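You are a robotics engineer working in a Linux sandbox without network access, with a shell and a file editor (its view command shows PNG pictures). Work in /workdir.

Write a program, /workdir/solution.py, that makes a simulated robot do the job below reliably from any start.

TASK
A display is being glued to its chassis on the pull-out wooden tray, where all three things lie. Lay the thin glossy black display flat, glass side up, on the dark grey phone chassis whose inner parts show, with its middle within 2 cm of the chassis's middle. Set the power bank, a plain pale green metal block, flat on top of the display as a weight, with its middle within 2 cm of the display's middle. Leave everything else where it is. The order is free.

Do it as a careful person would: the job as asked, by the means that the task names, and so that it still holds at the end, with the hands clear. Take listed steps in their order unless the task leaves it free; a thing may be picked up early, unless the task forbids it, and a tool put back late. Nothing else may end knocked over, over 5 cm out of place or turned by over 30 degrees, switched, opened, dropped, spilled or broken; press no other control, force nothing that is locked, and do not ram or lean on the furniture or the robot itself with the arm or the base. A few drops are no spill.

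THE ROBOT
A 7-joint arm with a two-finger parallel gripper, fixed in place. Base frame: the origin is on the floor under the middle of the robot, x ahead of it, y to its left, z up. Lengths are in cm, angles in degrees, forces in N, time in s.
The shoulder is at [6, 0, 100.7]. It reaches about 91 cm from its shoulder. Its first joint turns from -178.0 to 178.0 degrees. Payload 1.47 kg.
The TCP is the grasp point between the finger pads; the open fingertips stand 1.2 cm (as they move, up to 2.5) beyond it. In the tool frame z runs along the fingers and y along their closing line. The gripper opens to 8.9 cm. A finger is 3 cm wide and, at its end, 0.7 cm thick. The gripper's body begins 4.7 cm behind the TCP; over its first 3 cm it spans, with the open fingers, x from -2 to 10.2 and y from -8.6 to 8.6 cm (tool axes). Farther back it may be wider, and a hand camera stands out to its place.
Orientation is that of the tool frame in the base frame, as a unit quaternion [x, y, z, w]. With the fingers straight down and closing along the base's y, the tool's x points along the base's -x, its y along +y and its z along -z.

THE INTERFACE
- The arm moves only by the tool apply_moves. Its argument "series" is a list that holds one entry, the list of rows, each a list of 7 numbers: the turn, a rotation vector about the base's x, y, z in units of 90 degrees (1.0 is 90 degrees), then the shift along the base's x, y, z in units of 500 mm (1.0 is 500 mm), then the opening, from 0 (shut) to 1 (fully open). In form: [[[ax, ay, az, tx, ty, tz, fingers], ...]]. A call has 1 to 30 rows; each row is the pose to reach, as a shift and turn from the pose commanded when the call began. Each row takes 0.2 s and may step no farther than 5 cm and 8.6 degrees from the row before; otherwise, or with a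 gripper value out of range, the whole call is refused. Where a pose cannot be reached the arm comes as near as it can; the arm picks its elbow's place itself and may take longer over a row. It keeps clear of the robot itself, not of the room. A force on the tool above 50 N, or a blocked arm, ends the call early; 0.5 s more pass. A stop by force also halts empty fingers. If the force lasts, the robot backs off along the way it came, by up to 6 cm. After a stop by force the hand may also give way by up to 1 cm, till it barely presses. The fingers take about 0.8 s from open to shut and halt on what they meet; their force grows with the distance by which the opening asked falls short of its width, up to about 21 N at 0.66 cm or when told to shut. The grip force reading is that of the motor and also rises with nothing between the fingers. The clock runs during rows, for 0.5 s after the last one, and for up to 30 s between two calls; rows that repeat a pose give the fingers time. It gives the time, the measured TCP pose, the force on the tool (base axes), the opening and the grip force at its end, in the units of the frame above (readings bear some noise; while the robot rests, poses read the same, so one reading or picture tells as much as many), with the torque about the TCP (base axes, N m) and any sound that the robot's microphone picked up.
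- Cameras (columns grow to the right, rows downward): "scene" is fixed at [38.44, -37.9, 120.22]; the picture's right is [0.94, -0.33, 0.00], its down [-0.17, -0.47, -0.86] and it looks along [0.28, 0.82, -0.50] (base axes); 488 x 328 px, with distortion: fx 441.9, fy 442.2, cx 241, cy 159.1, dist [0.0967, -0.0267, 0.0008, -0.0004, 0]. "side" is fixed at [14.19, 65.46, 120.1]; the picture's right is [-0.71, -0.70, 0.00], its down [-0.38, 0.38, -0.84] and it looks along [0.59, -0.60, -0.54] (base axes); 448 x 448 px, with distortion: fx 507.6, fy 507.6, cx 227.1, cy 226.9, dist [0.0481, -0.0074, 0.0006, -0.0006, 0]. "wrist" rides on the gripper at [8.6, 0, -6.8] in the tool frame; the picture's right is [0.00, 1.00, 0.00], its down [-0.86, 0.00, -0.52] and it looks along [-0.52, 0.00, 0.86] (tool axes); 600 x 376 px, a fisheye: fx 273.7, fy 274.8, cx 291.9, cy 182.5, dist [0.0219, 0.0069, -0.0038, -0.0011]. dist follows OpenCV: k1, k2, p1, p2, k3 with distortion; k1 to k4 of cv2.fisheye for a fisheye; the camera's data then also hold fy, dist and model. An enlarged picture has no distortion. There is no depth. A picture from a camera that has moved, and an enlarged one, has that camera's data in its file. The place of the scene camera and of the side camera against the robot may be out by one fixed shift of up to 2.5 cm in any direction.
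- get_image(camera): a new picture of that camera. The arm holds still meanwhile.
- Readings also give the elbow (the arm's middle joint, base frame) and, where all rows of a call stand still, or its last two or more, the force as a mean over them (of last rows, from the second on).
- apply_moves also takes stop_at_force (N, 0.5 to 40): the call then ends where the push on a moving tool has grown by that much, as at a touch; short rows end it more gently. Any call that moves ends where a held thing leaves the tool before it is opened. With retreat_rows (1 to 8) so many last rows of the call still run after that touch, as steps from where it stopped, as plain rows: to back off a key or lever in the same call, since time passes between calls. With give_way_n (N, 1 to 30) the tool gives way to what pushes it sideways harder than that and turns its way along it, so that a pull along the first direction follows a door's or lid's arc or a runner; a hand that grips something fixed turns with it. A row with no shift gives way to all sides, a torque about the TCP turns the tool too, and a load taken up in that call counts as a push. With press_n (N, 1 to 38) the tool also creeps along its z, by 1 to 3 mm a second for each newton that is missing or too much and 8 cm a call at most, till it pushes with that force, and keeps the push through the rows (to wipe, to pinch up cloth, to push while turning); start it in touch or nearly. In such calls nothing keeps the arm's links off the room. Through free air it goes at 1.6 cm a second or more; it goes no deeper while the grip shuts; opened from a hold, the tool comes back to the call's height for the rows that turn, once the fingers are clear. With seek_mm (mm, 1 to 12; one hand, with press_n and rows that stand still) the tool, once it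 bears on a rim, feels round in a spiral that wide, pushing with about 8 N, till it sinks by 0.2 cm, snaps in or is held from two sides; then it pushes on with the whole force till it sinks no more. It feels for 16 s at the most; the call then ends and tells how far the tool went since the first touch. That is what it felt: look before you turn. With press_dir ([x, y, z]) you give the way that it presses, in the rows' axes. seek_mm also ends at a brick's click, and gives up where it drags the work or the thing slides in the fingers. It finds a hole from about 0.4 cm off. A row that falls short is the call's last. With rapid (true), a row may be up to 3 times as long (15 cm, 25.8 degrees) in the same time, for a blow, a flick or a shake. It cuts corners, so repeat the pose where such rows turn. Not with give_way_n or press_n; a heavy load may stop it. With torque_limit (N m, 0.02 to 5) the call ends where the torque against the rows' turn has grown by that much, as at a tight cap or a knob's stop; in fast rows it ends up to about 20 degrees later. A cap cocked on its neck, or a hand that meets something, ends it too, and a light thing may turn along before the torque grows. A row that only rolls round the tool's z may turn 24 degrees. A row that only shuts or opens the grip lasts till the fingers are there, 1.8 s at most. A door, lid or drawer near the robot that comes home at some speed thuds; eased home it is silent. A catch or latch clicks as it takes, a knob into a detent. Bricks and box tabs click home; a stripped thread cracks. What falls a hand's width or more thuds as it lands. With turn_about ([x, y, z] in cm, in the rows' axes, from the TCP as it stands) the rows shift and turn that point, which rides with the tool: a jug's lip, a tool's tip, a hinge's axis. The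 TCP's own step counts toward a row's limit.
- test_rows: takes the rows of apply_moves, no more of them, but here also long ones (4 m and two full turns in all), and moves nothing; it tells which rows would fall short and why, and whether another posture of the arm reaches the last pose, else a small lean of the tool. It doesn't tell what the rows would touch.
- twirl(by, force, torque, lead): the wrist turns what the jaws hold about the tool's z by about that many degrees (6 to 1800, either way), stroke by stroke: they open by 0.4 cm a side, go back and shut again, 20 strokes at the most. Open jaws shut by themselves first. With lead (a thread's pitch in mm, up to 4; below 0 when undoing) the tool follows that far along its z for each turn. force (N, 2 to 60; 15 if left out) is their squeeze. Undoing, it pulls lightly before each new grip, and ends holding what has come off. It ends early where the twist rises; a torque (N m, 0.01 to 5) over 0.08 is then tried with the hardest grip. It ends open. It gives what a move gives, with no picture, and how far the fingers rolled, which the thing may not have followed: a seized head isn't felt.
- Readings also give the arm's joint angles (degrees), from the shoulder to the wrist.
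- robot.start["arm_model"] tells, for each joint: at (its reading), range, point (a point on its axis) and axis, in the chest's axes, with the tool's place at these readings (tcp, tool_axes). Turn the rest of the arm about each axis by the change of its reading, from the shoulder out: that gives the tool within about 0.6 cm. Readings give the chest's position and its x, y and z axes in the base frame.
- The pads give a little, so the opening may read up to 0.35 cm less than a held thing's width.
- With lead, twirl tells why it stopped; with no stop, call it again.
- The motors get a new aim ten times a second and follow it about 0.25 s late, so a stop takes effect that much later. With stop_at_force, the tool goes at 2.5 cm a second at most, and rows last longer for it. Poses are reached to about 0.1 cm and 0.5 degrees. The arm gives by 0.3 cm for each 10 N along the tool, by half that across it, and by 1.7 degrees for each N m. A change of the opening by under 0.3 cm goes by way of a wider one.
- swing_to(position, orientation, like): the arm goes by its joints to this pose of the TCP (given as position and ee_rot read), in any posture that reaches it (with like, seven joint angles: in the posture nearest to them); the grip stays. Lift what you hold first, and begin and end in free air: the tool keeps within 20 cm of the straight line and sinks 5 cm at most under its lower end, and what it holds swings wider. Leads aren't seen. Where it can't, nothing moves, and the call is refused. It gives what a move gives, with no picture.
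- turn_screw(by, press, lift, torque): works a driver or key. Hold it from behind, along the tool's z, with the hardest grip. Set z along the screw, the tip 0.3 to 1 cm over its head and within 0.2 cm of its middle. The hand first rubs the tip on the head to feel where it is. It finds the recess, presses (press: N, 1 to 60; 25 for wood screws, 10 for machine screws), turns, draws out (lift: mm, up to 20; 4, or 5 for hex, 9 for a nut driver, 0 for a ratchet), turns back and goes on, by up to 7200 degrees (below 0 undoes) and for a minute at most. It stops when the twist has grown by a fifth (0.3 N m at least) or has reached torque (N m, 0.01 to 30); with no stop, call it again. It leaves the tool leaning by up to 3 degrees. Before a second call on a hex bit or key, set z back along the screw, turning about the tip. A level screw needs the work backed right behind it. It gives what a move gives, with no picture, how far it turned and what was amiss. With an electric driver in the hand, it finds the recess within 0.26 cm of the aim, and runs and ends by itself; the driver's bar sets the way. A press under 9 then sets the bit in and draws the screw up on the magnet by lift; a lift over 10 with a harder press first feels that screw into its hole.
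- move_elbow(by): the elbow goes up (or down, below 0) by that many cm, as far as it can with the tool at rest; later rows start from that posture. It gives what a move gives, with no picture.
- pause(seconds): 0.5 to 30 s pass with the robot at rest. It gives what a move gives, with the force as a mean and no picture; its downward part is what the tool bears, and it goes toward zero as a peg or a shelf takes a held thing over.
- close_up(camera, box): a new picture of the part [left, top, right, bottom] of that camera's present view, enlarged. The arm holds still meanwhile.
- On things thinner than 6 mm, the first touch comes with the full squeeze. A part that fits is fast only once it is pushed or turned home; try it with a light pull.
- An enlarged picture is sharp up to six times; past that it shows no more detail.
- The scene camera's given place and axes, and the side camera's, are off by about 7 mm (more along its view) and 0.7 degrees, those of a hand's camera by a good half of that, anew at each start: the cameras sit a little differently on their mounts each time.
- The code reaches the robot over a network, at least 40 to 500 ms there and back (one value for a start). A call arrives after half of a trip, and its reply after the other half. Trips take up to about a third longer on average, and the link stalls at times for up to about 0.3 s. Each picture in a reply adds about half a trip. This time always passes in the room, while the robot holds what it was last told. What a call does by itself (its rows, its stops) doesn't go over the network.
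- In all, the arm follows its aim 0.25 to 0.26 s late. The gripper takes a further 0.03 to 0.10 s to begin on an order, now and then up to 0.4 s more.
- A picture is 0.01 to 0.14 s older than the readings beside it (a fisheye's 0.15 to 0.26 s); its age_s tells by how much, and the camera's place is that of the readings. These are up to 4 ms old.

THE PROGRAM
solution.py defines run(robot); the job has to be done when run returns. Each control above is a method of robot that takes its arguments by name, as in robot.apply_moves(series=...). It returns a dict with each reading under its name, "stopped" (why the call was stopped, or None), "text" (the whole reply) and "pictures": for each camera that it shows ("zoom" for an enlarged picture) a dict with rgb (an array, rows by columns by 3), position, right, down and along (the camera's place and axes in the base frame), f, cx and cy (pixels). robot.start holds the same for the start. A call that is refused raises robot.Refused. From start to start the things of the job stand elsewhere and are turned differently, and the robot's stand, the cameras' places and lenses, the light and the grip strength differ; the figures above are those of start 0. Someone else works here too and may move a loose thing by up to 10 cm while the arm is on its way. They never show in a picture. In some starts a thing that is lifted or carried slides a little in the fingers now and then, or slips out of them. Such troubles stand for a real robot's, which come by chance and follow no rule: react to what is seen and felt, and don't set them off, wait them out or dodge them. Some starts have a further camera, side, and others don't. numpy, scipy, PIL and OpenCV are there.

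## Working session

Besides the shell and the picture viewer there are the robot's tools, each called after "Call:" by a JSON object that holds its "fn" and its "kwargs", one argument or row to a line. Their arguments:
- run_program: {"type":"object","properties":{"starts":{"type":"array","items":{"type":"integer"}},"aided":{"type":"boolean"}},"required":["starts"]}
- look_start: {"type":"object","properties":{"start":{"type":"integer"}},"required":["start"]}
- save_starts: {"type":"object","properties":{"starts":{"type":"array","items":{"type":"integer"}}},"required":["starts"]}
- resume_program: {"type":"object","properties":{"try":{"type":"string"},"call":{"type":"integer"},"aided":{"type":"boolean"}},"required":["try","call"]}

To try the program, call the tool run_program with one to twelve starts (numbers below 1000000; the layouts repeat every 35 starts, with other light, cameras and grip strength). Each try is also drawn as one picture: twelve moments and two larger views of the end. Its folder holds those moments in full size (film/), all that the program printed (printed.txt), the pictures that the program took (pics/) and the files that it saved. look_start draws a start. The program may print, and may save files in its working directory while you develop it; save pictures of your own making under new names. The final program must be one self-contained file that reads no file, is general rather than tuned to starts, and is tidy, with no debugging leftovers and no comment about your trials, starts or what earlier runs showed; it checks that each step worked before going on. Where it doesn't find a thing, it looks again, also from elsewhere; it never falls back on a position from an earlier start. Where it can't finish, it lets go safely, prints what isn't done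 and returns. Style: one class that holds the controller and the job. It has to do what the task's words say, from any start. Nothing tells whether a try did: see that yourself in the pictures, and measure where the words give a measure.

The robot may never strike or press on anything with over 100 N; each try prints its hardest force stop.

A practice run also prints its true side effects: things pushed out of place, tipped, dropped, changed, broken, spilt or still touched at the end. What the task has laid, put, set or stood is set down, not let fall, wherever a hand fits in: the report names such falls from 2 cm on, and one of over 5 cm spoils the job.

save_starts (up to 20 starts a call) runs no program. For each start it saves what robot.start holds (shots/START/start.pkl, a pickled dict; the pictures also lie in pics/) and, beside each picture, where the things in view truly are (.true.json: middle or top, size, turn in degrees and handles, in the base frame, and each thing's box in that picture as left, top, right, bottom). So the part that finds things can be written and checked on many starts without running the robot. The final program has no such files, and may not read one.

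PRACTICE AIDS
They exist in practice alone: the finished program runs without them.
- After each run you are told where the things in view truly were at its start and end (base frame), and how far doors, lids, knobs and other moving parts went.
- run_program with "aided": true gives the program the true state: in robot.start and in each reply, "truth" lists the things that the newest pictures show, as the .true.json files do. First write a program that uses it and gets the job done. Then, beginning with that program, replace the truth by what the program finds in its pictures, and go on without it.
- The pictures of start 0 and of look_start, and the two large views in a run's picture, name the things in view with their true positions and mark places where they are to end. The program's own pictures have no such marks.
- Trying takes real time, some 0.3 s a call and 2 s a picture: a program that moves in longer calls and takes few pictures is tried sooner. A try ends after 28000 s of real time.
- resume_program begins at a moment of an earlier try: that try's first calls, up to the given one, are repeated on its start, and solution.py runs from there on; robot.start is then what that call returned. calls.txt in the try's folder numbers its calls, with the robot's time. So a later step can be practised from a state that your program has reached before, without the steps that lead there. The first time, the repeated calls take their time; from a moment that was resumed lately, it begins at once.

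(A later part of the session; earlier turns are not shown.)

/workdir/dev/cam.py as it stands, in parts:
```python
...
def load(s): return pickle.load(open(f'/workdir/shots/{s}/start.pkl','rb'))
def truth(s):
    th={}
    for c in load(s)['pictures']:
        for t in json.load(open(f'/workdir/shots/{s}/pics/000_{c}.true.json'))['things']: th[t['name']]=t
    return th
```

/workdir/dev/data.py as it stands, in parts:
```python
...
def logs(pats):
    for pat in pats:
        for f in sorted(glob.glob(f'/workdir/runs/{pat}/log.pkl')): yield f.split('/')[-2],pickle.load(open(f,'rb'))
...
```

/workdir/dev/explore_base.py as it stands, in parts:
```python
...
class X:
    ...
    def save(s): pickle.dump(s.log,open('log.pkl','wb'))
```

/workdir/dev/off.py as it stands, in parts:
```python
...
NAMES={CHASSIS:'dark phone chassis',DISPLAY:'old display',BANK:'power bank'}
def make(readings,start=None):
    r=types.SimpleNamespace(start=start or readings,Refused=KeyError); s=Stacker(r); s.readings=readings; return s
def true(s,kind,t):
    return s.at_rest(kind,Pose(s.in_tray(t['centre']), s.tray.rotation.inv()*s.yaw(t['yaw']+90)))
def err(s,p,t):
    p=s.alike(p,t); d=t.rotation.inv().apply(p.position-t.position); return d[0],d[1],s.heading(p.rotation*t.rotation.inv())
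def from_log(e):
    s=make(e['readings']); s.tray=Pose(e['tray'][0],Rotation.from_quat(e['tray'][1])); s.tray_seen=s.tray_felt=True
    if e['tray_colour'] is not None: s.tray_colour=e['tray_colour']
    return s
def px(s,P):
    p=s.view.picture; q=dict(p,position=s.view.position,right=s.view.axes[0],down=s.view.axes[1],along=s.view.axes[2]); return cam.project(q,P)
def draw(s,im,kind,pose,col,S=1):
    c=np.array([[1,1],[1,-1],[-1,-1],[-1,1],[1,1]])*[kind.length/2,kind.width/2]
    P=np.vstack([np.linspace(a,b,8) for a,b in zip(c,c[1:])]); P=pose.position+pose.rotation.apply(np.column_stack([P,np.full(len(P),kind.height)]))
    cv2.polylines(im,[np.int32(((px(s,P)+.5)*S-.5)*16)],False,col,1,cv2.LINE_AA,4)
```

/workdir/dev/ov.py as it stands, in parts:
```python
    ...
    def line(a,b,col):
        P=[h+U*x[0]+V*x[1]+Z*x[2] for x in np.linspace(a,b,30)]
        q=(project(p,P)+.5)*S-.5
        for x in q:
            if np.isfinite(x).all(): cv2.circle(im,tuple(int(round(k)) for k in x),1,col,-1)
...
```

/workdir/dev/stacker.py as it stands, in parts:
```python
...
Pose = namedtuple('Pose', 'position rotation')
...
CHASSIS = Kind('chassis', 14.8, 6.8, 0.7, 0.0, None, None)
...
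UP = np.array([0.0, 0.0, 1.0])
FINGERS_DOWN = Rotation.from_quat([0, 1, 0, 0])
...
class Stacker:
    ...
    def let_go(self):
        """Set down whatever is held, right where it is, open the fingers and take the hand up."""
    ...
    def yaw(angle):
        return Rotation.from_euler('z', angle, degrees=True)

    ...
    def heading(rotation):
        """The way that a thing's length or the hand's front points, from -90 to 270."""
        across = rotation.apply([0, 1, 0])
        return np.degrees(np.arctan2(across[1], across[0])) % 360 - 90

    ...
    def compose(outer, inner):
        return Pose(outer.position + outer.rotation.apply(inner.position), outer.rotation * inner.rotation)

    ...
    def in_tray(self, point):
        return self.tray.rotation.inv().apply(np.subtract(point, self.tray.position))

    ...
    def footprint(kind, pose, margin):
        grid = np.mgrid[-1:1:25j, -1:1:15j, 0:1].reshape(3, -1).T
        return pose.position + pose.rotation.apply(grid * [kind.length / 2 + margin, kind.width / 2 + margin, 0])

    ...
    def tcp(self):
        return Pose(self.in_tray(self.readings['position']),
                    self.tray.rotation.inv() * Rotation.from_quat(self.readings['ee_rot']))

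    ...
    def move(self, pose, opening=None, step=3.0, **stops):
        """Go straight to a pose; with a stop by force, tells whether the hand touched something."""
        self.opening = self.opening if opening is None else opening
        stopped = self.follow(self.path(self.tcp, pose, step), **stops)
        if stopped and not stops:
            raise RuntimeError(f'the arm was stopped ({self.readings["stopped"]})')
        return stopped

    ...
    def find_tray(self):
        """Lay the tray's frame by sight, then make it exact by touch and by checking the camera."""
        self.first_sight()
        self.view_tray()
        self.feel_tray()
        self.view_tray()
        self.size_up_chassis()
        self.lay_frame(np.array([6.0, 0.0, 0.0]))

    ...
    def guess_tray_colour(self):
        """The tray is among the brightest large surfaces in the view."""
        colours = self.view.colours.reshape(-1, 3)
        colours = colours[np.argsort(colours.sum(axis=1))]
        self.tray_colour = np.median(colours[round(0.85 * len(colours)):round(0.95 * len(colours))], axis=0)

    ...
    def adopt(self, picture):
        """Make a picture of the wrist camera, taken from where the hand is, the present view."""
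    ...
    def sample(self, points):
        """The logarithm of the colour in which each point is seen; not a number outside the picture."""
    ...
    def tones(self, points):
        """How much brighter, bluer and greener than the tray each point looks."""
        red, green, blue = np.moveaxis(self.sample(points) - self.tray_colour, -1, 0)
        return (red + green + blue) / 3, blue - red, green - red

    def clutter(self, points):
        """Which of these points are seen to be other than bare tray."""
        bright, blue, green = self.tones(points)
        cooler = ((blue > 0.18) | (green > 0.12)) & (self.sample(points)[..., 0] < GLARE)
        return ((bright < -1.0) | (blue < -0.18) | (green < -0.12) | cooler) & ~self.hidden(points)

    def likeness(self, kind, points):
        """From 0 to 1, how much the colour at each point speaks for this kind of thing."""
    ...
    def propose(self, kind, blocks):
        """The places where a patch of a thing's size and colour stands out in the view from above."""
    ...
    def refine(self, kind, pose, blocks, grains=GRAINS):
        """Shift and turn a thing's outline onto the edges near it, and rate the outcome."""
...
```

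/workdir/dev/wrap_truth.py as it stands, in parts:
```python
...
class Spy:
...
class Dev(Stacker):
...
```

```bash
cd /workdir && ls runs | tail -30; ls runs/027_start33 runs/027_start33/pics | head -120; cat runs/027_start33/printed.txt; ls dev; cat dev/stage.py dev/wrap_truth.py
```

```text
023_start249
023_start252
024_start187
024_start189
024_start192
024_start226
024_start227
024_start260
024_start82
024_start86
025_start292
025_start324
025_start357
025_start389
026_start20
026_start21
026_start22
026_start23
026_start24
026_start25
026_start26
026_start27
026_start28
026_start29
027_start30
027_start31
027_start32
027_start33
027_start34
028_start33
runs/027_start33:
calls.txt
film
film.png
pics
printed.txt
solution.py

runs/027_start33/pics:
000_scene.json
000_scene.png
000_side.json
000_side.png
000_wrist.json
000_wrist.png
001_wrist.json
001_wrist.png
004_wrist.json
004_wrist.png
006_wrist.json
006_wrist.png
009_wrist.json
009_wrist.png
012_wrist.json
012_wrist.png
014_wrist.json
014_wrist.png
018_wrist.json
018_wrist.png
023_wrist.json
023_wrist.png
025_wrist.json
025_wrist.png
028_wrist.json
028_wrist.png
030_wrist.json
030_wrist.png
034_wrist.json
034_wrist.png
037_wrist.json
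037_wrist.png
043_wrist.json
043_wrist.png
046_wrist.json
046_wrist.png
048_wrist.json
048_wrist.png
055_wrist.json
055_wrist.png
058_wrist.json
058_wrist.png
060_wrist.json
060_wrist.png
067_wrist.json
067_wrist.png
076_wrist.json
076_wrist.png
079_wrist.json
079_wrist.png
081_wrist.json
081_wrist.png
087_wrist.json
087_wrist.png
090_wrist.json
090_wrist.png
092_wrist.json
092_wrist.png
098_wrist.json
098_wrist.png
101_wrist.json
101_wrist.png
103_wrist.json
103_wrist.png
109_wrist.json
109_wrist.png
118_wrist.json
118_wrist.png
120_wrist.json
120_wrist.png
122_wrist.json
122_wrist.png
128_wrist.json
128_wrist.png
131_wrist.json
131_wrist.png
133_wrist.json
133_wrist.png
139_wrist.json
139_wrist.png
141_wrist.json
141_wrist.png
143_wrist.json
143_wrist.png
149_wrist.json
149_wrist.png
157_wrist.json
157_wrist.png
160_wrist.json
160_wrist.png
162_wrist.json
162_wrist.png
167_wrist.json
167_wrist.png
170_wrist.json
170_wrist.png
172_wrist.json
172_wrist.png
177_wrist.json
177_wrist.png
180_wrist.json
180_wrist.png
182_wrist.json
182_wrist.png
187_wrist.json
187_wrist.png
195_wrist.json
195_wrist.png
197_wrist.json
197_wrist.png
200_wrist.json
Trouble: a finger found no room beside the display.
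Trouble: a finger found no room beside the display.
Trouble: a finger found no room beside the display.
Trouble: a finger found no room beside the display.
Trouble: a finger found no room beside the display.
Trouble: a finger found no room beside the display.
Trouble: a finger found no room beside the display.
Trouble: a finger found no room beside the display.
Trouble: a finger found no room beside the display.
Trouble: a finger found no room beside the display.
Trouble: a finger found no room beside the display.
Trouble: a finger found no room beside the display.
Trouble: the display slipped out of the fingers.
Trouble: the power bank slipped out of the fingers.
Done: the display lies on the chassis, with the power bank on top.
cam.py
data.py
exp1.py
explore_base.py
lg.py
m.png
m_scene.png
m_side.png
m_wrist.png
mont.py
off.py
ov.png
ov.py
ov2.py
scores.pkl
stacker.py
stacker_021.py
stacker_027.py
stage.py
summ.py
summ2.py
t_bias.py
t_bundle.py
t_crop.py
t_dbg.py
t_expo.py
t_false.py
t_first.py
t_lip.py
t_log.py
t_replay.py
t_scale.py
t_scores.py
t_show.py
t_sides.py
t_stats.py
t_view.py
v.png
v2.png
wrap_truth.py

class Forced(Dev):
    def __init__(s,r):
        Dev.__init__(s,r)
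        for k in (DISPLAY,BANK): s.failed_grips[k]+=[np.zeros(3)]*3
def run(robot):
    d=Forced(Spy(robot))
    try: d.do_job()
    finally: d.report()

import pickle, time
NAMES={CHASSIS:'dark phone chassis',DISPLAY:'old display',BANK:'power bank'}
class Spy:
    def __init__(s,r): s.r=r; s.start=r.start; s.Refused=r.Refused; s.th={}; s.fresh={}; s.note(r.start)
    def note(s,k):
        s.last=k
        if k.get('truth') is not None:
            s.fresh={t['name']:t for t in k['truth']}; s.th.update(s.fresh)
        return k
    def __getattr__(s,n):
        f=getattr(s.r,n)
        return lambda **kw: s.note(f(**kw))
class Dev(Stacker):
    log=[]
    def true(s,kind):
        t=s.robot.th[NAMES[kind]]
        p=Pose(s.in_tray(t['centre']), s.tray.rotation.inv()*s.yaw(t['yaw']+90))
        return s.at_rest(kind,p)
    def look(s):
        Stacker.look(s)
        import inspect
        s.log.append(dict(tag=inspect.stack()[1].function,picture=s.view.picture,truth={n:s.robot.th.get(n) for n in [*NAMES.values(),'pull-out tray']},fresh=list(s.robot.fresh),
             readings={k:v for k,v in s.readings.items() if k not in('truth','pictures','text')},tray=(s.tray.position,s.tray.rotation.as_quat()),cmd=s.opening,
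             things={k.name:(v.position,v.rotation.as_quat()) for k,v in s.things.items()},mount=s.mount_error+s.range_error*TIP_SIGHT,tray_colour=s.tray_colour))
    def say(s,*a):
        print(f"{s.readings['time_s']:.0f}s",*a)
    def follow(s,poses,**kw):
        try:
            r=Stacker.follow(s,poses,**kw)
            return r
        except RuntimeError:
            s.say('   short',s.readings['joint angles'],'at',s.tcp.position.round(1),'aim',poses[-1].position.round(1),'askew',np.degrees((s.tcp.rotation*poses[-1].rotation.inv()).as_rotvec()).round(1),s.readings['text'].split('elbow')[-1][:300]); raise
    def grasp(s,kind,plan):
        try: h=Stacker.grasp(s,kind,plan)
        finally:
            s.say('grasp',kind.name[:4],plan.thing.position.round(1).tolist(),round(s.heading(plan.thing.rotation)),np.round(plan.grip,1).tolist(),'lvl',round((plan.thing.rotation.inv().apply(s.failed_grips[kind][-1]-s.grip_pose(plan.thing,plan.grip._replace(level=0),CLEAR_OPENING).position))[2],2),'op',s.readings['opening'],'F',s.readings['finger_force'])
        return h
    def let_go(s):
        s.say('   op',s.readings['opening'],'z',s.tcp.position[2].round(1),s.readings['stopped'] and s.readings['stopped'][:50]); Stacker.let_go(s)
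    def set_down(s,kind,rest,held):
        r=Stacker.set_down(s,kind,rest,held)
        if abs(r)>0.1: s.say('   set',kind.name,round(r,2))
        return r
    def off(s,kind):
        if kind not in s.things or NAMES[kind] not in s.robot.th: return 'none'
        t=s.true(kind); p=s.alike(s.things[kind],t); d=t.rotation.inv().apply(p.position-t.position)
        return f"{kind.name[:4]}({d[0]:.1f},{d[1]:.1f},{s.heading(p.rotation*t.rotation.inv()):.0f})"
    def survey(s):
        try: return Stacker.survey(s)
        finally:
            n=sum(e['tag']=='survey' for e in s.log); views=n-getattr(s,'nv',0); s.nv=n
            if views>1 or any(k not in s.things or norm((s.things[k].position-s.true(k).position)[:2])>0.6 for k in STACK): s.say('survey',views,*[s.off(k) for k in STACK])
    def sight(s,kind):
        p=Stacker.sight(s,kind)
        if not p: s.say('sight none',kind.name,s.tcp.position.round(1))
        elif norm((p.position-s.true(kind).position)[:2])>0.4: s.say('sight',s.off(kind))
        return p
    def drag(s,kind):
        s.say('drag',kind.name); return Stacker.drag(s,kind)
    def report(s):
        th=s.robot.th
        try:
            c,d,b=[np.array(th[NAMES[k]]['centre']) for k in (CHASSIS,DISPLAY,BANK)]
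            s.say('RESULT d-c',(d-c).round(1),'b-d',(b-d).round(1),'tilt',[th[NAMES[k]]['tilt'] for k in (DISPLAY,BANK)],'level',s.tray.position[2].round(2),'range',round(s.range_error,1),'cpu',round(time.process_time()))
        except KeyError: pass
        pickle.dump(s.log,open('log.pkl','wb'))
class Truth(Dev):
    def survey(s):
        s.go_to_viewpoint(2.5,0,25); s.look()
        for k in (CHASSIS,DISPLAY,BANK): s.things[k]=s.true(k)
        return []
    def sight(s,kind):
        s.look(); s.things[kind]=s.true(kind); return s.things[kind]
def run(robot):
    d=Dev(Spy(robot))
    try: d.do_job()
    finally: d.report()
```

View /workdir/runs/027_start33/film.png

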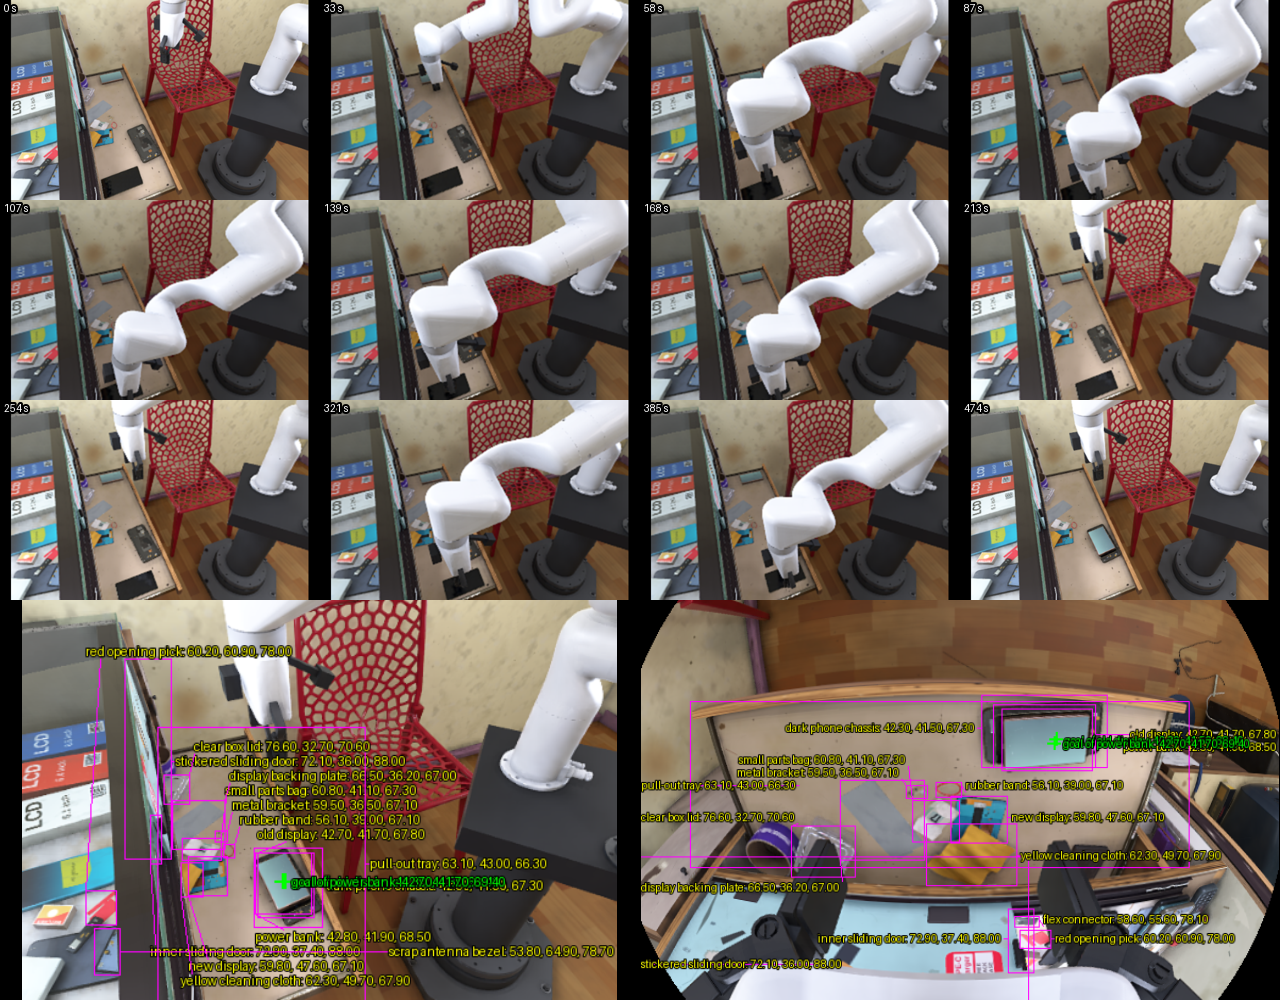

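View /workdir/runs/027_start33/pics/037_wrist.png

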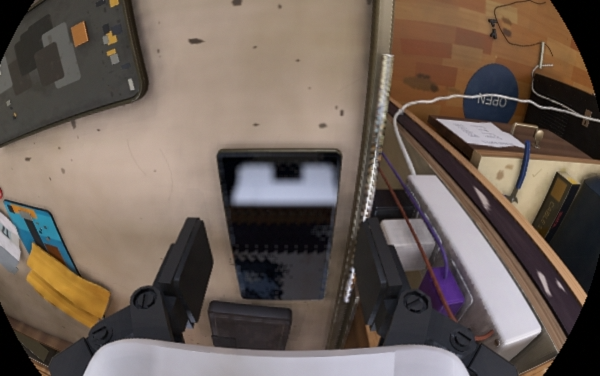

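```bash
cd /workdir && cat dev/off.py dev/data.py dev/t_replay.py; head -60 runs/027_start33/calls.txt; ls shots | head -50; cat start0/pics/000_wrist.true.json 2>/dev/null | head -c 2500
```

```text
import sys,pickle,time,types,numpy as np,cv2,glob
sys.path.insert(0,'/workdir/dev')
from stacker import *
import cam
NAMES={CHASSIS:'dark phone chassis',DISPLAY:'old display',BANK:'power bank'}
def make(readings,start=None):
    r=types.SimpleNamespace(start=start or readings,Refused=KeyError); s=Stacker(r); s.readings=readings; return s
def true(s,kind,t):
    return s.at_rest(kind,Pose(s.in_tray(t['centre']), s.tray.rotation.inv()*s.yaw(t['yaw']+90)))
def err(s,p,t):
    p=s.alike(p,t); d=t.rotation.inv().apply(p.position-t.position); return d[0],d[1],s.heading(p.rotation*t.rotation.inv())
def from_log(e):
    s=make(e['readings']); s.tray=Pose(e['tray'][0],Rotation.from_quat(e['tray'][1])); s.tray_seen=s.tray_felt=True
    if e['tray_colour'] is not None: s.tray_colour=e['tray_colour']
    return s
def px(s,P):
    p=s.view.picture; q=dict(p,position=s.view.position,right=s.view.axes[0],down=s.view.axes[1],along=s.view.axes[2]); return cam.project(q,P)
def draw(s,im,kind,pose,col,S=1):
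    c=np.array([[1,1],[1,-1],[-1,-1],[-1,1],[1,1]])*[kind.length/2,kind.width/2]
    P=np.vstack([np.linspace(a,b,8) for a,b in zip(c,c[1:])]); P=pose.position+pose.rotation.apply(np.column_stack([P,np.full(len(P),kind.height)]))
    cv2.polylines(im,[np.int32(((px(s,P)+.5)*S-.5)*16)],False,col,1,cv2.LINE_AA,4)
from off import *
import os
def logs(pats):
    for pat in pats:
        for f in sorted(glob.glob(f'/workdir/runs/{pat}/log.pkl')): yield f.split('/')[-2],pickle.load(open(f,'rb'))
def views(log,tags=('survey','sight'),mount=None):
    for e in log:
        if e['tag'] in tags:
            s=from_log(e); s.mount_error=e['mount'] if mount is None else mount; s.adopt(e['picture']); T={}
            for k in STACK: s.things[k]=T[k]=true(s,k,e['truth'][NAMES[k]])
            yield e,s,T
from data import *
import stacker
from multiprocessing import Pool
def prior(e): return {k:Pose(e['things'][k.name][0],Rotation.from_quat(e['things'][k.name][1])) for k in STACK if k.name in e['things']}
def one(a):
    name,log,marg=a; out=[]
    if marg is not None: stacker.MARG[0]=marg
    for e,s,T in views(log,tags=('survey',)):
        if T[DISPLAY].position[2]<0.1 and marg is not None: continue
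        st={k:('on' if T[k].position[2]>0.1 else '')+('covered' if any(s.overlap(k,o,-0.5) for o in STACK[STACK.index(k)+1:]) else '') for k in STACK}
        s.things=prior(e); found={}; s.pick_out(found)
        # errors relative to the chassis's error (calibration is common to all)
        for k in STACK:
            d=(found[k].position-T[k].position)[:2] if k in found else np.array([9,9.])
            if k is not CHASSIS and CHASSIS in found and st[k][:2]=='on': d=d-(found[CHASSIS].position-T[CHASSIS].position)[:2]
            out.append((k.name,st[k],name,e['readings']['time_s'],d))
    return out
if __name__=='__main__':
    L=list(logs(sys.argv[1].split(',')))
    for marg in [float(x) for x in sys.argv[2:]] or [None]:
        R=sum(Pool().map(one,[(n,l,marg) for n,l in L]),[]); print('marg',marg)
        for key in sorted({r[:2] for r in R}):
            g=sorted([r for r in R if r[:2]==key],key=lambda r:-norm(r[4])); D=np.array([r[4] for r in g])
            print('  ',key,len(g),'mean',D.mean(0).round(2),'sd',D.std(0).round(2),[(r[2],r[3],r[4].round(1).tolist()) for r in g[:2]])
1 0.1 s get_image
2 9.3 s swing_to
3 9.4 s get_image
4 13.6 s swing_to
5 13.7 s get_image
6 18.7 s swing_to
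7 18.8 s get_image
8 25.0 s apply_moves
9 25.1 s get_image
10 28.9 s apply_moves
11 29.0 s get_image
12 33.1 s apply_moves
13 34.4 s apply_moves
14 34.5 s get_image
15 36.6 s apply_moves
16 40.3 s swing_to
17 41.3 s apply_moves
18 41.4 s get_image
19 44.5 s apply_moves
20 44.6 s get_image
21 50.4 s apply_moves
22 50.5 s get_image
23 55.3 s apply_moves
24 55.4 s get_image
25 58.0 s apply_moves
26 59.4 s apply_moves
27 59.5 s get_image
28 64.1 s apply_moves
29 64.2 s get_image
30 66.6 s apply_moves
31 68.3 s apply_moves
32 70.1 s apply_moves
33 73.1 s apply_moves
34 73.2 s get_image
35 79.2 s apply_moves
36 79.3 s get_image
37 84.2 s apply_moves
38 84.2 s get_image
39 87.0 s apply_moves
40 88.7 s apply_moves
41 90.5 s apply_moves
42 93.5 s apply_moves
43 93.6 s get_image
44 99.6 s apply_moves
45 99.7 s get_image
46 104.5 s apply_moves
47 104.5 s get_image
48 107.0 s apply_moves
49 108.6 s apply_moves
50 110.4 s apply_moves
51 113.5 s apply_moves
52 113.5 s get_image
53 119.0 s apply_moves
54 121.6 s apply_moves
55 124.1 s apply_moves
56 127.5 s apply_moves
57 129.1 s apply_moves
58 132.3 s apply_moves
59 132.4 s get_image
60 138.6 s apply_moves
0
1
10
105
106
107
108
109
11
110
111
112
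113
114
115
116
117
118
119
12
120
121
122
123
124
13
14
140
141
142
143
144
145
146
147
148
149
15
150
151
152
153
154
155
156
157
158
159
16
17
```

```bash
cd /workdir/dev && cat > t_centre.py <<'EOF'
from data import *
R=[]
for name,log in logs(['02[0-8]_*']):
    e=[e for e in log if e['tag']=='survey']
    if not e: continue
    e=e[0]; s=from_log(e); t=e['truth']['pull-out tray']
    if t is None: continue
    c=s.in_tray(t['centre']); 
    R.append([*c,s.heading(s.tray.rotation)-t['yaw']]); 
print(t)
R=np.array(R); print(len(R),R.mean(0).round(2),R.std(0).round(2),R.min(0).round(2),R.max(0).round(2))
print(np.sort(R[:,1]).round(1))
EOF
python t_centre.py; cat ../runs/027_start33/pics/037_wrist.json
```

```text
{"position": [32.67, 51.6, 78.37], "right": [-0.7104, 0.7037, 0.0017], "down": [0.6036, 0.6081, 0.5156], "along": [0.3618, 0.3673, -0.8568], "f": 273.7, "cx": 291.9, "cy": 182.5, "fy": 274.8, "dist": [0.0219, 0.0069, -0.0038, -0.0011], "model": "fisheye", "age_s": 0.202}Traceback (most recent call last):
  File "/workdir/dev/t_centre.py", line 9, in <module>
    R.append([*c,s.heading(s.tray.rotation)-t['yaw']]);
                                            ~^^^^^^^
KeyError: 'yaw'
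```

```bash
cd /workdir/dev && sed -i "s/R.append(\[\*c,s.heading(s.tray.rotation)-t\['yaw'\]\]); /R.append([*c,s.heading(s.tray.rotation)])/" t_centre.py && python t_centre.py
```

```text
{'name': 'pull-out tray', 'centre': [63.1, 43.0, 66.3], 'handles': [[48.5, 28.1, 67.6]], 'moves': 'slides', 'axis': [-0.71, -0.71, 0.0], 'now': 20.0, 'shut_open': [0.0, 20.0]}
20 [20.09 -2.49 -0.68 45.12] [0.14 0.4  0.01 0.18] [19.86 -3.09 -0.7  44.73] [20.28 -1.84 -0.67 45.41]
[-3.1 -3.  -3.  -2.9 -2.9 -2.8 -2.8 -2.7 -2.7 -2.6 -2.6 -2.5 -2.4 -2.2
 -2.2 -2.1 -2.  -1.9 -1.9 -1.8]
```

```bash
cd /workdir/dev && cat > t_rails.py <<'EOF'
from data import *
ims=[]
for name,log in list(logs(['028_*','024_*']))[:4]:
    e=[e for e in log if e['tag']=='view_tray'][-1]
    s=from_log(e); s.mount_error=e['mount']
    t=[x['truth']['pull-out tray'] for x in log if x['truth']['pull-out tray']][0]
    s.tray=Pose(np.array([*(np.array(t['centre'][:2])-20.09*np.array([.7071,.7071])),67.0]),s.yaw(45)); s.adopt(e['picture'])
    c=0.08
    g=np.moveaxis(np.mgrid[-5:20:c,-42:42:c,0:1][...,0],0,-1)+UP*float(sys.argv[1])
    im=np.uint8(np.clip(np.nan_to_num(np.exp(s.sample(g))-8),0,255)).copy()
    for y in range(-40,41,5):
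        cv2.line(im,(int((y+42)/c),0),(int((y+42)/c),12),(0,255,0),1); cv2.putText(im,str(y),(int((y+42)/c)-8,25),0,0.4,(0,255,0))
    for y in (-30,30): cv2.line(im,(int((y+42)/c),30),(int((y+42)/c),120),(0,255,255),1)
    ims.append(im)
cv2.imwrite('v.png',np.vstack(ims)[...,::-1])
EOF
python t_rails.py 0
```

```text
(no output)
```

View /workdir/dev/v.png

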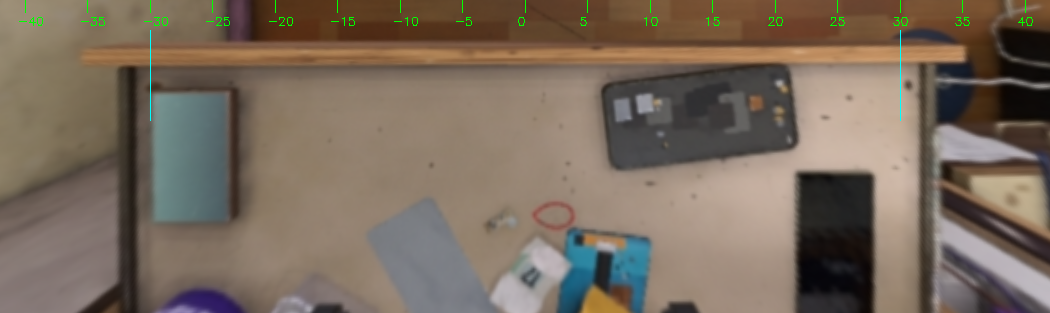

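```bash
cd /workdir/dev && cat > rails_probe.py <<'EOF'

def run(robot):
    s=Dev(Spy(robot)); s.find_tray()
    t=s.robot.th['pull-out tray']; c=s.in_tray(t['centre']); print('centre',c)
    s.tray=s.compose(s.tray,Pose(np.array([0,c[1],0]),Rotation.identity()))
    for side in (1,-1):
        for x in (4.0,13.0):
            y=side*27.0
            if s.clutter(np.array([[x,y,0],[x,y+side*2,0],[x,y+side*3,0]])).any(): print('busy',x,y); continue
            try:
                s.move(Pose(np.array([x,y,10.]),FINGERS_DOWN),0.0)
                s.move(Pose(np.array([x,y,2.46+0.3]),FINGERS_DOWN),step=1,stop_at_force=3)
                r=s.move(Pose(np.array([x,side*33.,2.46+0.3]),FINGERS_DOWN),step=0.2,stop_at_force=3)
                p=s.tcp.position; print('side',r,p.round(2),s.readings['wrist_force'])
                s.move(Pose(p+[0,-side*1,0],FINGERS_DOWN)); s.move(Pose(p+[0,-side*1,4],FINGERS_DOWN))
                for d in (1.0,2.2):
                    s.move(Pose(p+[0,side*d,4],FINGERS_DOWN))
                    r=s.move(Pose(p+[0,side*d,-0.5],FINGERS_DOWN),step=0.2,stop_at_force=3)
                    print(' top',d,r,(s.tcp.position-[0,0,2.46]).round(2))
                    s.move(Pose(p+[0,side*d,4],FINGERS_DOWN))
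                s.move(Pose(np.array([x,y,10.]),FINGERS_DOWN))
            except RuntimeError as e: print(e); s.let_go()
EOF
cat stacker.py wrap_truth.py rails_probe.py > ../solution.py; cat t_first.py
```

```text
from off import *
from multiprocessing import Pool
def one(k):
    st=cam.load(k); th=cam.truth(k); s=make(st)
    fits=[]; o=s.size_up_chassis
    s.size_up_chassis=lambda *a: (fits.append(o(*a)),fits[-1])[1]
    s.look=lambda: s.adopt(st['pictures']['wrist'])
    try: s.first_sight(); ok=True
    except AttributeError: ok=False
    c=s.tray_colour-np.log((195,175,150)); g=cv2.cvtColor(st['pictures']['wrist']['rgb'],cv2.COLOR_RGB2GRAY).astype(np.float32)[60:300,120:480]
    noise=np.median(np.abs(g-cv2.blur(g,(3,3)))); sharp=np.percentile(np.abs(cv2.Laplacian(cv2.GaussianBlur(g,(0,0),.5),cv2.CV_32F)),99)/np.percentile(np.abs(cv2.Laplacian(cv2.GaussianBlur(g,(0,0),2),cv2.CV_32F)),99)
    p=s.in_tray(th[NAMES[CHASSIS]]['centre']) if NAMES[CHASSIS] in th else np.zeros(3)
    return [k,ok,fits[0].score if fits[0] else 0,s.heading(s.tray.rotation),p[0],c.mean(),c[2]-c[0],c[1]-c[0],noise/np.exp(c.mean()),sharp,s.range_error,norm(fits[0].pose.position[:2]-np.array(th[NAMES[CHASSIS]]['centre'][:2])) if fits[0] else 0]
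if __name__=='__main__':
    K=[b+i for b in (0,70,105,140,175,210,245) for i in range(20)]
    R=np.array(Pool().map(one,K)); np.set_printoptions(suppress=True,linewidth=150); ok=R[:,1]>0
    print('k ok score head x bright blue green noise sharp'); print(R[~ok].round(2)); R=R[ok]; print(np.percentile(R,[0,5,50,95,100],axis=0).round(2))
    for c in (2,5,6,8,9,10,11): o=R[np.argsort(R[:,c])]; print(c,[(int(r[0]),float(r[c].round(2))) for r in o[[0,1,2,3,-3,-2,-1]]])
```

Call:
{"fn": "run_program", "kwargs": {
  "starts": [1],
  "aided": true
}}

```text
start 1: the program ran to its end; ended at 149 s after 59 calls; force stops 0; side effects: none; picture: runs/029_start1/film.png
truly, at the start (base frame, cm): old display middle [42.6, 43.7, 67.1], turned -45.0 degrees; dark phone chassis middle [46.7, 31.1, 67.3], turned 45.0 degrees; power bank middle [63.7, 14.4, 67.5], turned -45.0 degrees; rubber band middle [52.6, 35.4, 67.1]; flex connector middle [55.1, 52.1, 78.1], turned 35.0 degrees; metal bracket middle [56.0, 32.9, 67.1], turned -100.0 degrees; scrap antenna bezel middle [50.3, 61.3, 78.7], turned -162.0 degrees; small parts bag middle [57.5, 37.7, 67.3]; new display middle [56.2, 44.1, 67.1], turned -52.0 degrees; red opening pick middle [56.7, 57.3, 78.0], turned -8.0 degrees; stickered sliding door middle [68.6, 32.4, 88.0], slid to 0.0 (shut 27.0, open 0.0)
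truly, at the end (base frame, cm): old display middle [42.6, 43.7, 67.1], turned -45.0 degrees; dark phone chassis middle [46.7, 31.1, 67.3], turned 45.0 degrees; power bank middle [63.7, 14.4, 67.5], turned -45.0 degrees; packing tape roll middle [79.7, 22.5, 69.2], turned -55.0 degrees; clear box lid middle [73.0, 29.1, 70.6], turned -76.0 degrees; camera module middle [71.5, 27.1, 67.6], turned -15.0 degrees; clear parts box middle [73.0, 29.1, 68.7], turned -76.0 degrees; camera module middle [70.3, 29.9, 67.6], turned -45.0 degrees; display carton middle [89.1, 32.6, 79.2], turned -43.0 degrees; stickered sliding door middle [68.6, 32.4, 88.0], slid to 0.0 (shut 27.0, open 0.0); inner sliding door middle [69.3, 33.8, 88.0], slid to 0.0 (shut 36.0, open 0.0); display backing plate middle [63.0, 32.6, 67.0], turned -15.0 degrees; display carton middle [82.7, 40.3, 79.2], turned -48.0 degrees; metal bracket middle [56.0, 32.9, 67.1], turned -100.0 degrees; grey wicket flap middle [89.7, 9.5, 46.0], turned to 0.0 degrees (shut 0.0, open 88.0); small parts bag middle [57.2, 37.5, 67.3]
truly, parts that move: stickered sliding door slides from 270 (shut) to 0 (open) mm: 0 at the start, 0 to 0 on the way, 0 at the end; inner sliding door slides from 360 (shut) to 0 (open) mm: 0 at the start, 0 to 0 on the way, 0 at the end; pull-out tray slides from 0 (shut) to 200 (open) mm: 200 at the start, 200 to 200 on the way, 200 at the end; switch board rocker turns from -9 (shut) to 9 (open) degrees: -9 at the start, -9 to -9 on the way, -9 at the end; grey wicket flap turns from 0 (shut) to 88 (open) degrees: 0 at the start, 0 to 0 on the way, 0 at the end
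centre [20.26405933 -2.36729845 -0.69      ]
side True [ 4.01 30.93  2.78] [0.8, -0.6, -0.6]
 top 1.0 True [ 4.13 31.85  0.59]
 top 2.2 False [ 4.06 33.15 -0.19]
side True [12.96 30.87  2.8 ] [0.7, -0.5, 1.1]
 top 1.0 True [12.94 31.76  0.58]
 top 2.2 False [13.04 33.09 -0.13]
side True [  4.04 -30.58   2.76] [-0.8, 0.7, 0.0]
 top 1.0 True [  4.04 -31.64   0.79]
 top 2.2 True [ 4.03e+00 -3.28e+01  1.00e-02]
side True [ 13.13 -30.62   2.84] [-0.1, 0.7, 0.0]
 top 1.0 True [ 13.21 -31.59   0.79]
147s    short [11.4, 83.4, -11.0, 25.9, 11.5, 70.7, 141.1] at [ 12.9 -32.6   3.5] aim [ 13.1 -32.8   2.3] askew [-0.3 -0.5  0. ] : [35.21, 5.1, 99.43]
out of reach, approached as far as the arm can: row 19 (row 19: the arm is stretched; short by 0.3 cm and 0.0 degrees)
joints allow a turn about the tool's z of: [30.0, -320.0]
chest position: [-0.0, -0.01, 100.67]
chest axes: [[1.0, 0.0, 0.0], [0.0, 1.0, 0.0], [0.0, 0.0, 1.0]]
the arm fell short of its aim
147s    op 0.01 z 3.5 None
```

Call:
{"fn": "save_starts", "kwargs": {
  "starts": [20,21,22,23,24,25,26,27,28,29,30,31,32,33,34]
}}

```text
shots/20: start.pkl, pics/000_scene.true.json, pics/000_wrist.true.json, pics/000_side.true.json
shots/21: start.pkl, pics/000_scene.true.json, pics/000_wrist.true.json, pics/000_side.true.json
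shots/22: start.pkl, pics/000_scene.true.json, pics/000_wrist.true.json, pics/000_side.true.json
shots/23: start.pkl, pics/000_scene.true.json, pics/000_wrist.true.json, pics/000_side.true.json
shots/24: start.pkl, pics/000_scene.true.json, pics/000_wrist.true.json, pics/000_side.true.json
shots/25: start.pkl, pics/000_scene.true.json, pics/000_wrist.true.json, pics/000_side.true.json
shots/26: start.pkl, pics/000_scene.true.json, pics/000_wrist.true.json, pics/000_side.true.json
shots/27: start.pkl, pics/000_scene.true.json, pics/000_wrist.true.json, pics/000_side.true.json
shots/28: start.pkl, pics/000_scene.true.json, pics/000_wrist.true.json, pics/000_side.true.json
shots/29: start.pkl, pics/000_scene.true.json, pics/000_wrist.true.json, pics/000_side.true.json
shots/30: start.pkl, pics/000_scene.true.json, pics/000_wrist.true.json, pics/000_side.true.json
shots/31: start.pkl, pics/000_scene.true.json, pics/000_wrist.true.json, pics/000_side.true.json
shots/32: start.pkl, pics/000_scene.true.json, pics/000_wrist.true.json, pics/000_side.true.json
shots/33: start.pkl, pics/000_scene.true.json, pics/000_wrist.true.json, pics/000_side.true.json
shots/34: start.pkl, pics/000_scene.true.json, pics/000_wrist.true.json, pics/000_side.true.json
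```

Call:
{"fn": "save_starts", "kwargs": {
  "starts": [55,56,57,58,59,60,61,62,63,64,65,66,67,68,69]
}}

```text
shots/55: start.pkl, pics/000_scene.true.json, pics/000_wrist.true.json, pics/000_side.true.json
shots/56: start.pkl, pics/000_scene.true.json, pics/000_wrist.true.json, pics/000_side.true.json
shots/57: start.pkl, pics/000_scene.true.json, pics/000_wrist.true.json, pics/000_side.true.json
shots/58: start.pkl, pics/000_scene.true.json, pics/000_wrist.true.json, pics/000_side.true.json
shots/59: start.pkl, pics/000_scene.true.json, pics/000_wrist.true.json, pics/000_side.true.json
shots/60: start.pkl, pics/000_scene.true.json, pics/000_wrist.true.json, pics/000_side.true.json
shots/61: start.pkl, pics/000_scene.true.json, pics/000_wrist.true.json, pics/000_side.true.json
shots/62: start.pkl, pics/000_scene.true.json, pics/000_wrist.true.json, pics/000_side.true.json
shots/63: start.pkl, pics/000_scene.true.json, pics/000_wrist.true.json, pics/000_side.true.json
shots/64: start.pkl, pics/000_scene.true.json, pics/000_wrist.true.json, pics/000_side.true.json
shots/65: start.pkl, pics/000_scene.true.json, pics/000_wrist.true.json, pics/000_side.true.json
shots/66: start.pkl, pics/000_scene.true.json, pics/000_wrist.true.json, pics/000_side.true.json
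shots/67: start.pkl, pics/000_scene.true.json, pics/000_wrist.true.json, pics/000_side.true.json
shots/68: start.pkl, pics/000_scene.true.json, pics/000_wrist.true.json, pics/000_side.true.json
shots/69: start.pkl, pics/000_scene.true.json, pics/000_wrist.true.json, pics/000_side.true.json
```

```bash
cd /workdir && cp dev/stacker.py solution.py; ls runs/*/log.pkl | wc -l; ls runs/*/log.pkl | cut -d/ -f2 | cut -d_ -f1 | uniq -c; nproc; cat dev/cam.py | head -40
```

```text
70
      1 002
      1 003
      2 004
      1 005
      4 006
      2 007
      7 008
      6 010
     11 011
     10 012
      2 013
      3 016
      5 021
      6 022
      8 023
      1 028
2
import numpy as np, cv2, pickle, json
def project(p, P):
    d=np.asarray(P,float)-np.asarray(p['position'])
    x=d@np.asarray(p['right']); y=d@np.asarray(p['down']); z=d@np.asarray(p['along'])
    k=p.get('dist'); fy=p.get('fy',p['f'])
    if p.get('model')=='fisheye':
        r=np.hypot(x,y); t=np.arctan2(r,z); t2=t*t
        s=t*(1+t2*(k[0]+t2*(k[1]+t2*(k[2]+t2*k[3]))))/np.maximum(r,1e-9)
        a,b=x*s,y*s
    else:
        z=np.where(z>1e-3,z,np.nan)
        a,b=x/z,y/z
        if k is not None:
            r2=a*a+b*b; s=1+r2*(k[0]+r2*(k[1]+r2*k[4]))
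            a,b=a*s+2*k[2]*a*b+k[3]*(r2+2*a*a), b*s+k[2]*(r2+2*b*b)+2*k[3]*a*b
    return np.stack([p['f']*a+p['cx'],fy*b+p['cy']],-1)
def ray(p,uv):
    uv=np.asarray(uv,float).reshape(-1,1,2)
    K=np.array([[p['f'],0,p['cx']],[0,p.get('fy',p['f']),p['cy']],[0,0,1]])
    if p.get('model')=='fisheye': n=cv2.fisheye.undistortPoints(uv,K,np.array(p['dist'],float))
    else: n=cv2.undistortPoints(uv,K,np.array(p.get('dist',[0,0,0,0,0]),float))
    n=n.reshape(-1,2)
    d=n[:,:1]*np.asarray(p['right'])+n[:,1:]*np.asarray(p['down'])+np.asarray(p['along'])
    return d/np.linalg.norm(d,axis=1,keepdims=True)
U=np.array([1,1,0])/2**.5; V=np.array([-1,1,0])/2**.5; Z=np.array([0,0,1.])
def load(s): return pickle.load(open(f'/workdir/shots/{s}/start.pkl','rb'))
def truth(s):
    th={}
    for c in load(s)['pictures']:
        for t in json.load(open(f'/workdir/shots/{s}/pics/000_{c}.true.json'))['things']: th[t['name']]=t
    return th
```

```bash
cd /workdir/dev && sed -i 's/K=\[b+i for b in (0,70,105,140,175,210,245) for i in range(20)\]/K=eval(sys.argv[1]) if len(sys.argv)>1 else [b+i for b in (0,70,105,140,175,210,245) for i in range(20)]/' t_first.py && time python t_first.py "[*range(20,35),*range(55,70)]"
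python - <<'EOF'
from PIL import Image
ims=[Image.open(f'/workdir/runs/027_start33/pics/{n}_wrist.png') for n in ('001','004','006','009')]
W=Image.new('RGB',(1200,752))
for i,im in enumerate(ims): W.paste(im,((i%2)*600,(i//2)*376))
W.save('/workdir/dev/v.png')
EOF
```

```text
k ok score head x bright blue green noise sharp
[[23.    0.    0.    0.   48.3   0.04  0.11  0.07  0.64  6.74  0.    0.  ]
 [31.    0.    0.    0.   54.6   0.05 -0.01 -0.01  0.64  3.59  0.    0.  ]
 [33.    0.    0.    0.   42.3   0.11  0.18  0.07  0.7   6.15  0.    0.  ]]
[[20.    1.    0.75 42.64  4.31 -0.32 -0.18 -0.09  0.58  3.24 -1.33  0.07]
 [21.3   1.    0.76 43.46  4.55 -0.19 -0.08 -0.05  0.7   3.42 -0.88  0.11]
 [56.    1.    0.9  45.14  5.29 -0.02 -0.   -0.01  0.79  5.77 -0.26  0.45]
 [67.7   1.    0.95 45.54  5.88  0.15  0.1   0.03  1.02  7.32  0.74  0.9 ]
 [69.    1.    0.95 45.73  6.59  0.15  0.13  0.04  1.22  8.08  1.06  0.95]]
2 [(21, 0.75), (63, 0.75), (27, 0.78), (20, 0.8), (24, 0.94), (61, 0.95), (59, 0.95)]
5 [(27, -0.32), (64, -0.19), (56, -0.17), (59, -0.14), (68, 0.14), (21, 0.15), (20, 0.15)]
6 [(64, -0.18), (29, -0.08), (30, -0.08), (57, -0.07), (55, 0.06), (21, 0.12), (62, 0.13)]
8 [(68, 0.58), (60, 0.7), (25, 0.7), (63, 0.71), (59, 0.9), (64, 1.08), (27, 1.22)]
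9 [(66, 3.24), (68, 3.3), (32, 3.68), (25, 3.7), (64, 6.83), (69, 7.54), (30, 8.08)]
10 [(28, -1.33), (25, -0.89), (55, -0.86), (57, -0.75), (34, 0.71), (67, 0.76), (64, 1.06)]
11 [(55, 0.07), (26, 0.1), (64, 0.12), (67, 0.12), (59, 0.83), (24, 0.93), (66, 0.95)]
real	0m24.580s
user	0m44.094s
sys	0m0.975s
```

View /workdir/dev/v.png

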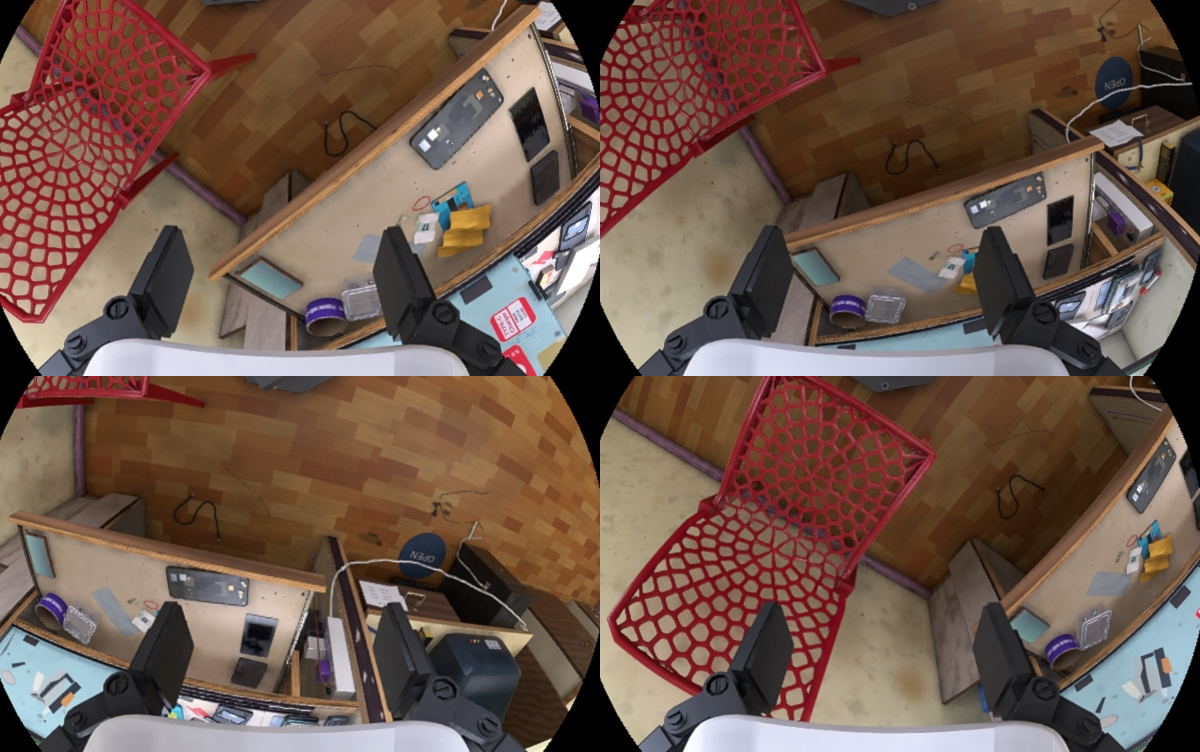

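```bash
cd /workdir/dev && cat > t_first2.py <<'EOF'
from off import *
ims=[]
for k in map(int,sys.argv[1:]):
    st=cam.load(k); th=cam.truth(k); s=make(st); s.adopt(st['pictures']['wrist']); s.guess_tray_colour()
    T=true(s,CHASSIS,th[NAMES[CHASSIS]])
    print(k,'tray colour',np.exp(s.tray_colour).round())
    for e in (0,1.2,-1.2):
        s.range_error=e; s.adopt(st['pictures']['wrist'])
        G=s.propose(CHASSIS,[]); F=[s.refine(CHASSIS,g,[]) for g in G]; f=s.refine(CHASSIS,T,[])
        face=s.footprint(CHASSIS,f.pose,-0.4)+UP*.7
        print('  ',e,'from truth',round(f.score,2),np.round(err(s,f.pose,T),1),'alike',s.likeness(CHASSIS,face).mean().round(2),'bright',np.percentile(s.tones(face)[0],[10,50,90]).round(2),[(round(x.score,2),round(norm(g.position-T.position),1)) for g,x in zip(G,F)])
    s.range_error=0; s.adopt(st['pictures']['wrist'])
    S=4; im=cv2.resize(st['pictures']['wrist']['rgb'],None,fx=S,fy=S,interpolation=cv2.INTER_CUBIC); draw(s,im,CHASSIS,s.refine(CHASSIS,T,[]).pose,(0,255,0),S)
    u,v=np.int32(px(s,T.position)*S); im=cv2.copyMakeBorder(im,250,250,250,250,0); ims.append(im[v:v+500,u+25:u+475])
cv2.imwrite('v.png',np.hstack(ims)[...,::-1])
EOF
python t_first2.py 23 31 33
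```

```text
23 tray colour [192. 184. 165.]
   0 from truth 0.65 [-1.  -0.2  0. ] alike nan bright [nan nan nan] [(np.float64(0.12), np.float64(32.4)), (np.float64(0.35), np.float64(20.3)), (np.float64(0.16), np.float64(30.6)), (np.float64(0.05), np.float64(45.1)), (np.float64(0.07), np.float64(44.9))]
   1.2 from truth 0.46 [-0.4 -0.7 -7. ] alike nan bright [nan nan nan] [(np.float64(0.12), np.float64(32.2)), (np.float64(0.19), np.float64(20.1)), (np.float64(0.07), np.float64(45.1)), (np.float64(0.07), np.float64(36.2)), (np.float64(0.07), np.float64(44.9))]
   -1.2 from truth 0.65 [ 0.3 -0.2 -0.3] alike nan bright [nan nan nan] [(np.float64(0.11), np.float64(32.3)), (np.float64(0.15), np.float64(30.1)), (np.float64(0.22), np.float64(18.9)), (np.float64(0.09), np.float64(45.3)), (np.float64(0.4), np.float64(35.8))]
31 tray colour [206. 184. 156.]
   0 from truth 0.58 [ 0.4  0.2 -0.3] alike 0.55 bright [-0.67 -0.48 -0.29] [(np.float64(0.24), np.float64(14.7)), (np.float64(0.08), np.float64(24.8)), (np.float64(0.39), np.float64(67.7)), (np.float64(0.24), np.float64(13.3)), (np.float64(0.24), np.float64(40.8))]
   1.2 from truth 0.6 [-0.4  0.5 -0.3] alike 0.56 bright [-0.68 -0.49 -0.27] [(np.float64(0.2), np.float64(13.5)), (np.float64(0.6), np.float64(1.2)), (np.float64(0.2), np.float64(13.8)), (np.float64(0.4), np.float64(66.5)), (np.float64(0.08), np.float64(24.9))]
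   -1.2 from truth 0.52 [ 1.2 -0.1  0. ] alike 0.55 bright [-0.67 -0.48 -0.26] [(np.float64(0.29), np.float64(15.8)), (np.float64(0.08), np.float64(24.4)), (np.float64(0.24), np.float64(41.8)), (np.float64(0.28), np.float64(42.0)), (np.float64(0.33), np.float64(69.5))]
33 tray colour [200. 193. 184.]
   0 from truth 0.64 [ 0.6 -1.  -0.2] alike 0.59 bright [-0.71 -0.53 -0.31] [(np.float64(0.25), np.float64(12.3)), (np.float64(0.05), np.float64(24.7)), (np.float64(0.27), np.float64(14.2)), (np.float64(0.09), np.float64(23.5)), (np.float64(0.13), np.float64(64.0))]
   1.2 from truth 0.45 [ 1.4 -1.3  0.3] alike 0.58 bright [-0.68 -0.53 -0.32] [(np.float64(0.06), np.float64(24.3)), (np.float64(0.23), np.float64(11.3)), (np.float64(0.2), np.float64(13.2)), (np.float64(0.15), np.float64(63.8)), (np.float64(0.04), np.float64(25.8))]
   -1.2 from truth 0.62 [-0.2 -0.8 -0.8] alike 0.57 bright [-0.68 -0.52 -0.32] [(np.float64(0.29), np.float64(13.6)), (np.float64(0.05), np.float64(24.5)), (np.float64(0.03), np.float64(25.9)), (np.float64(0.32), np.float64(15.5)), (np.float64(0.09), np.float64(23.7))]
```

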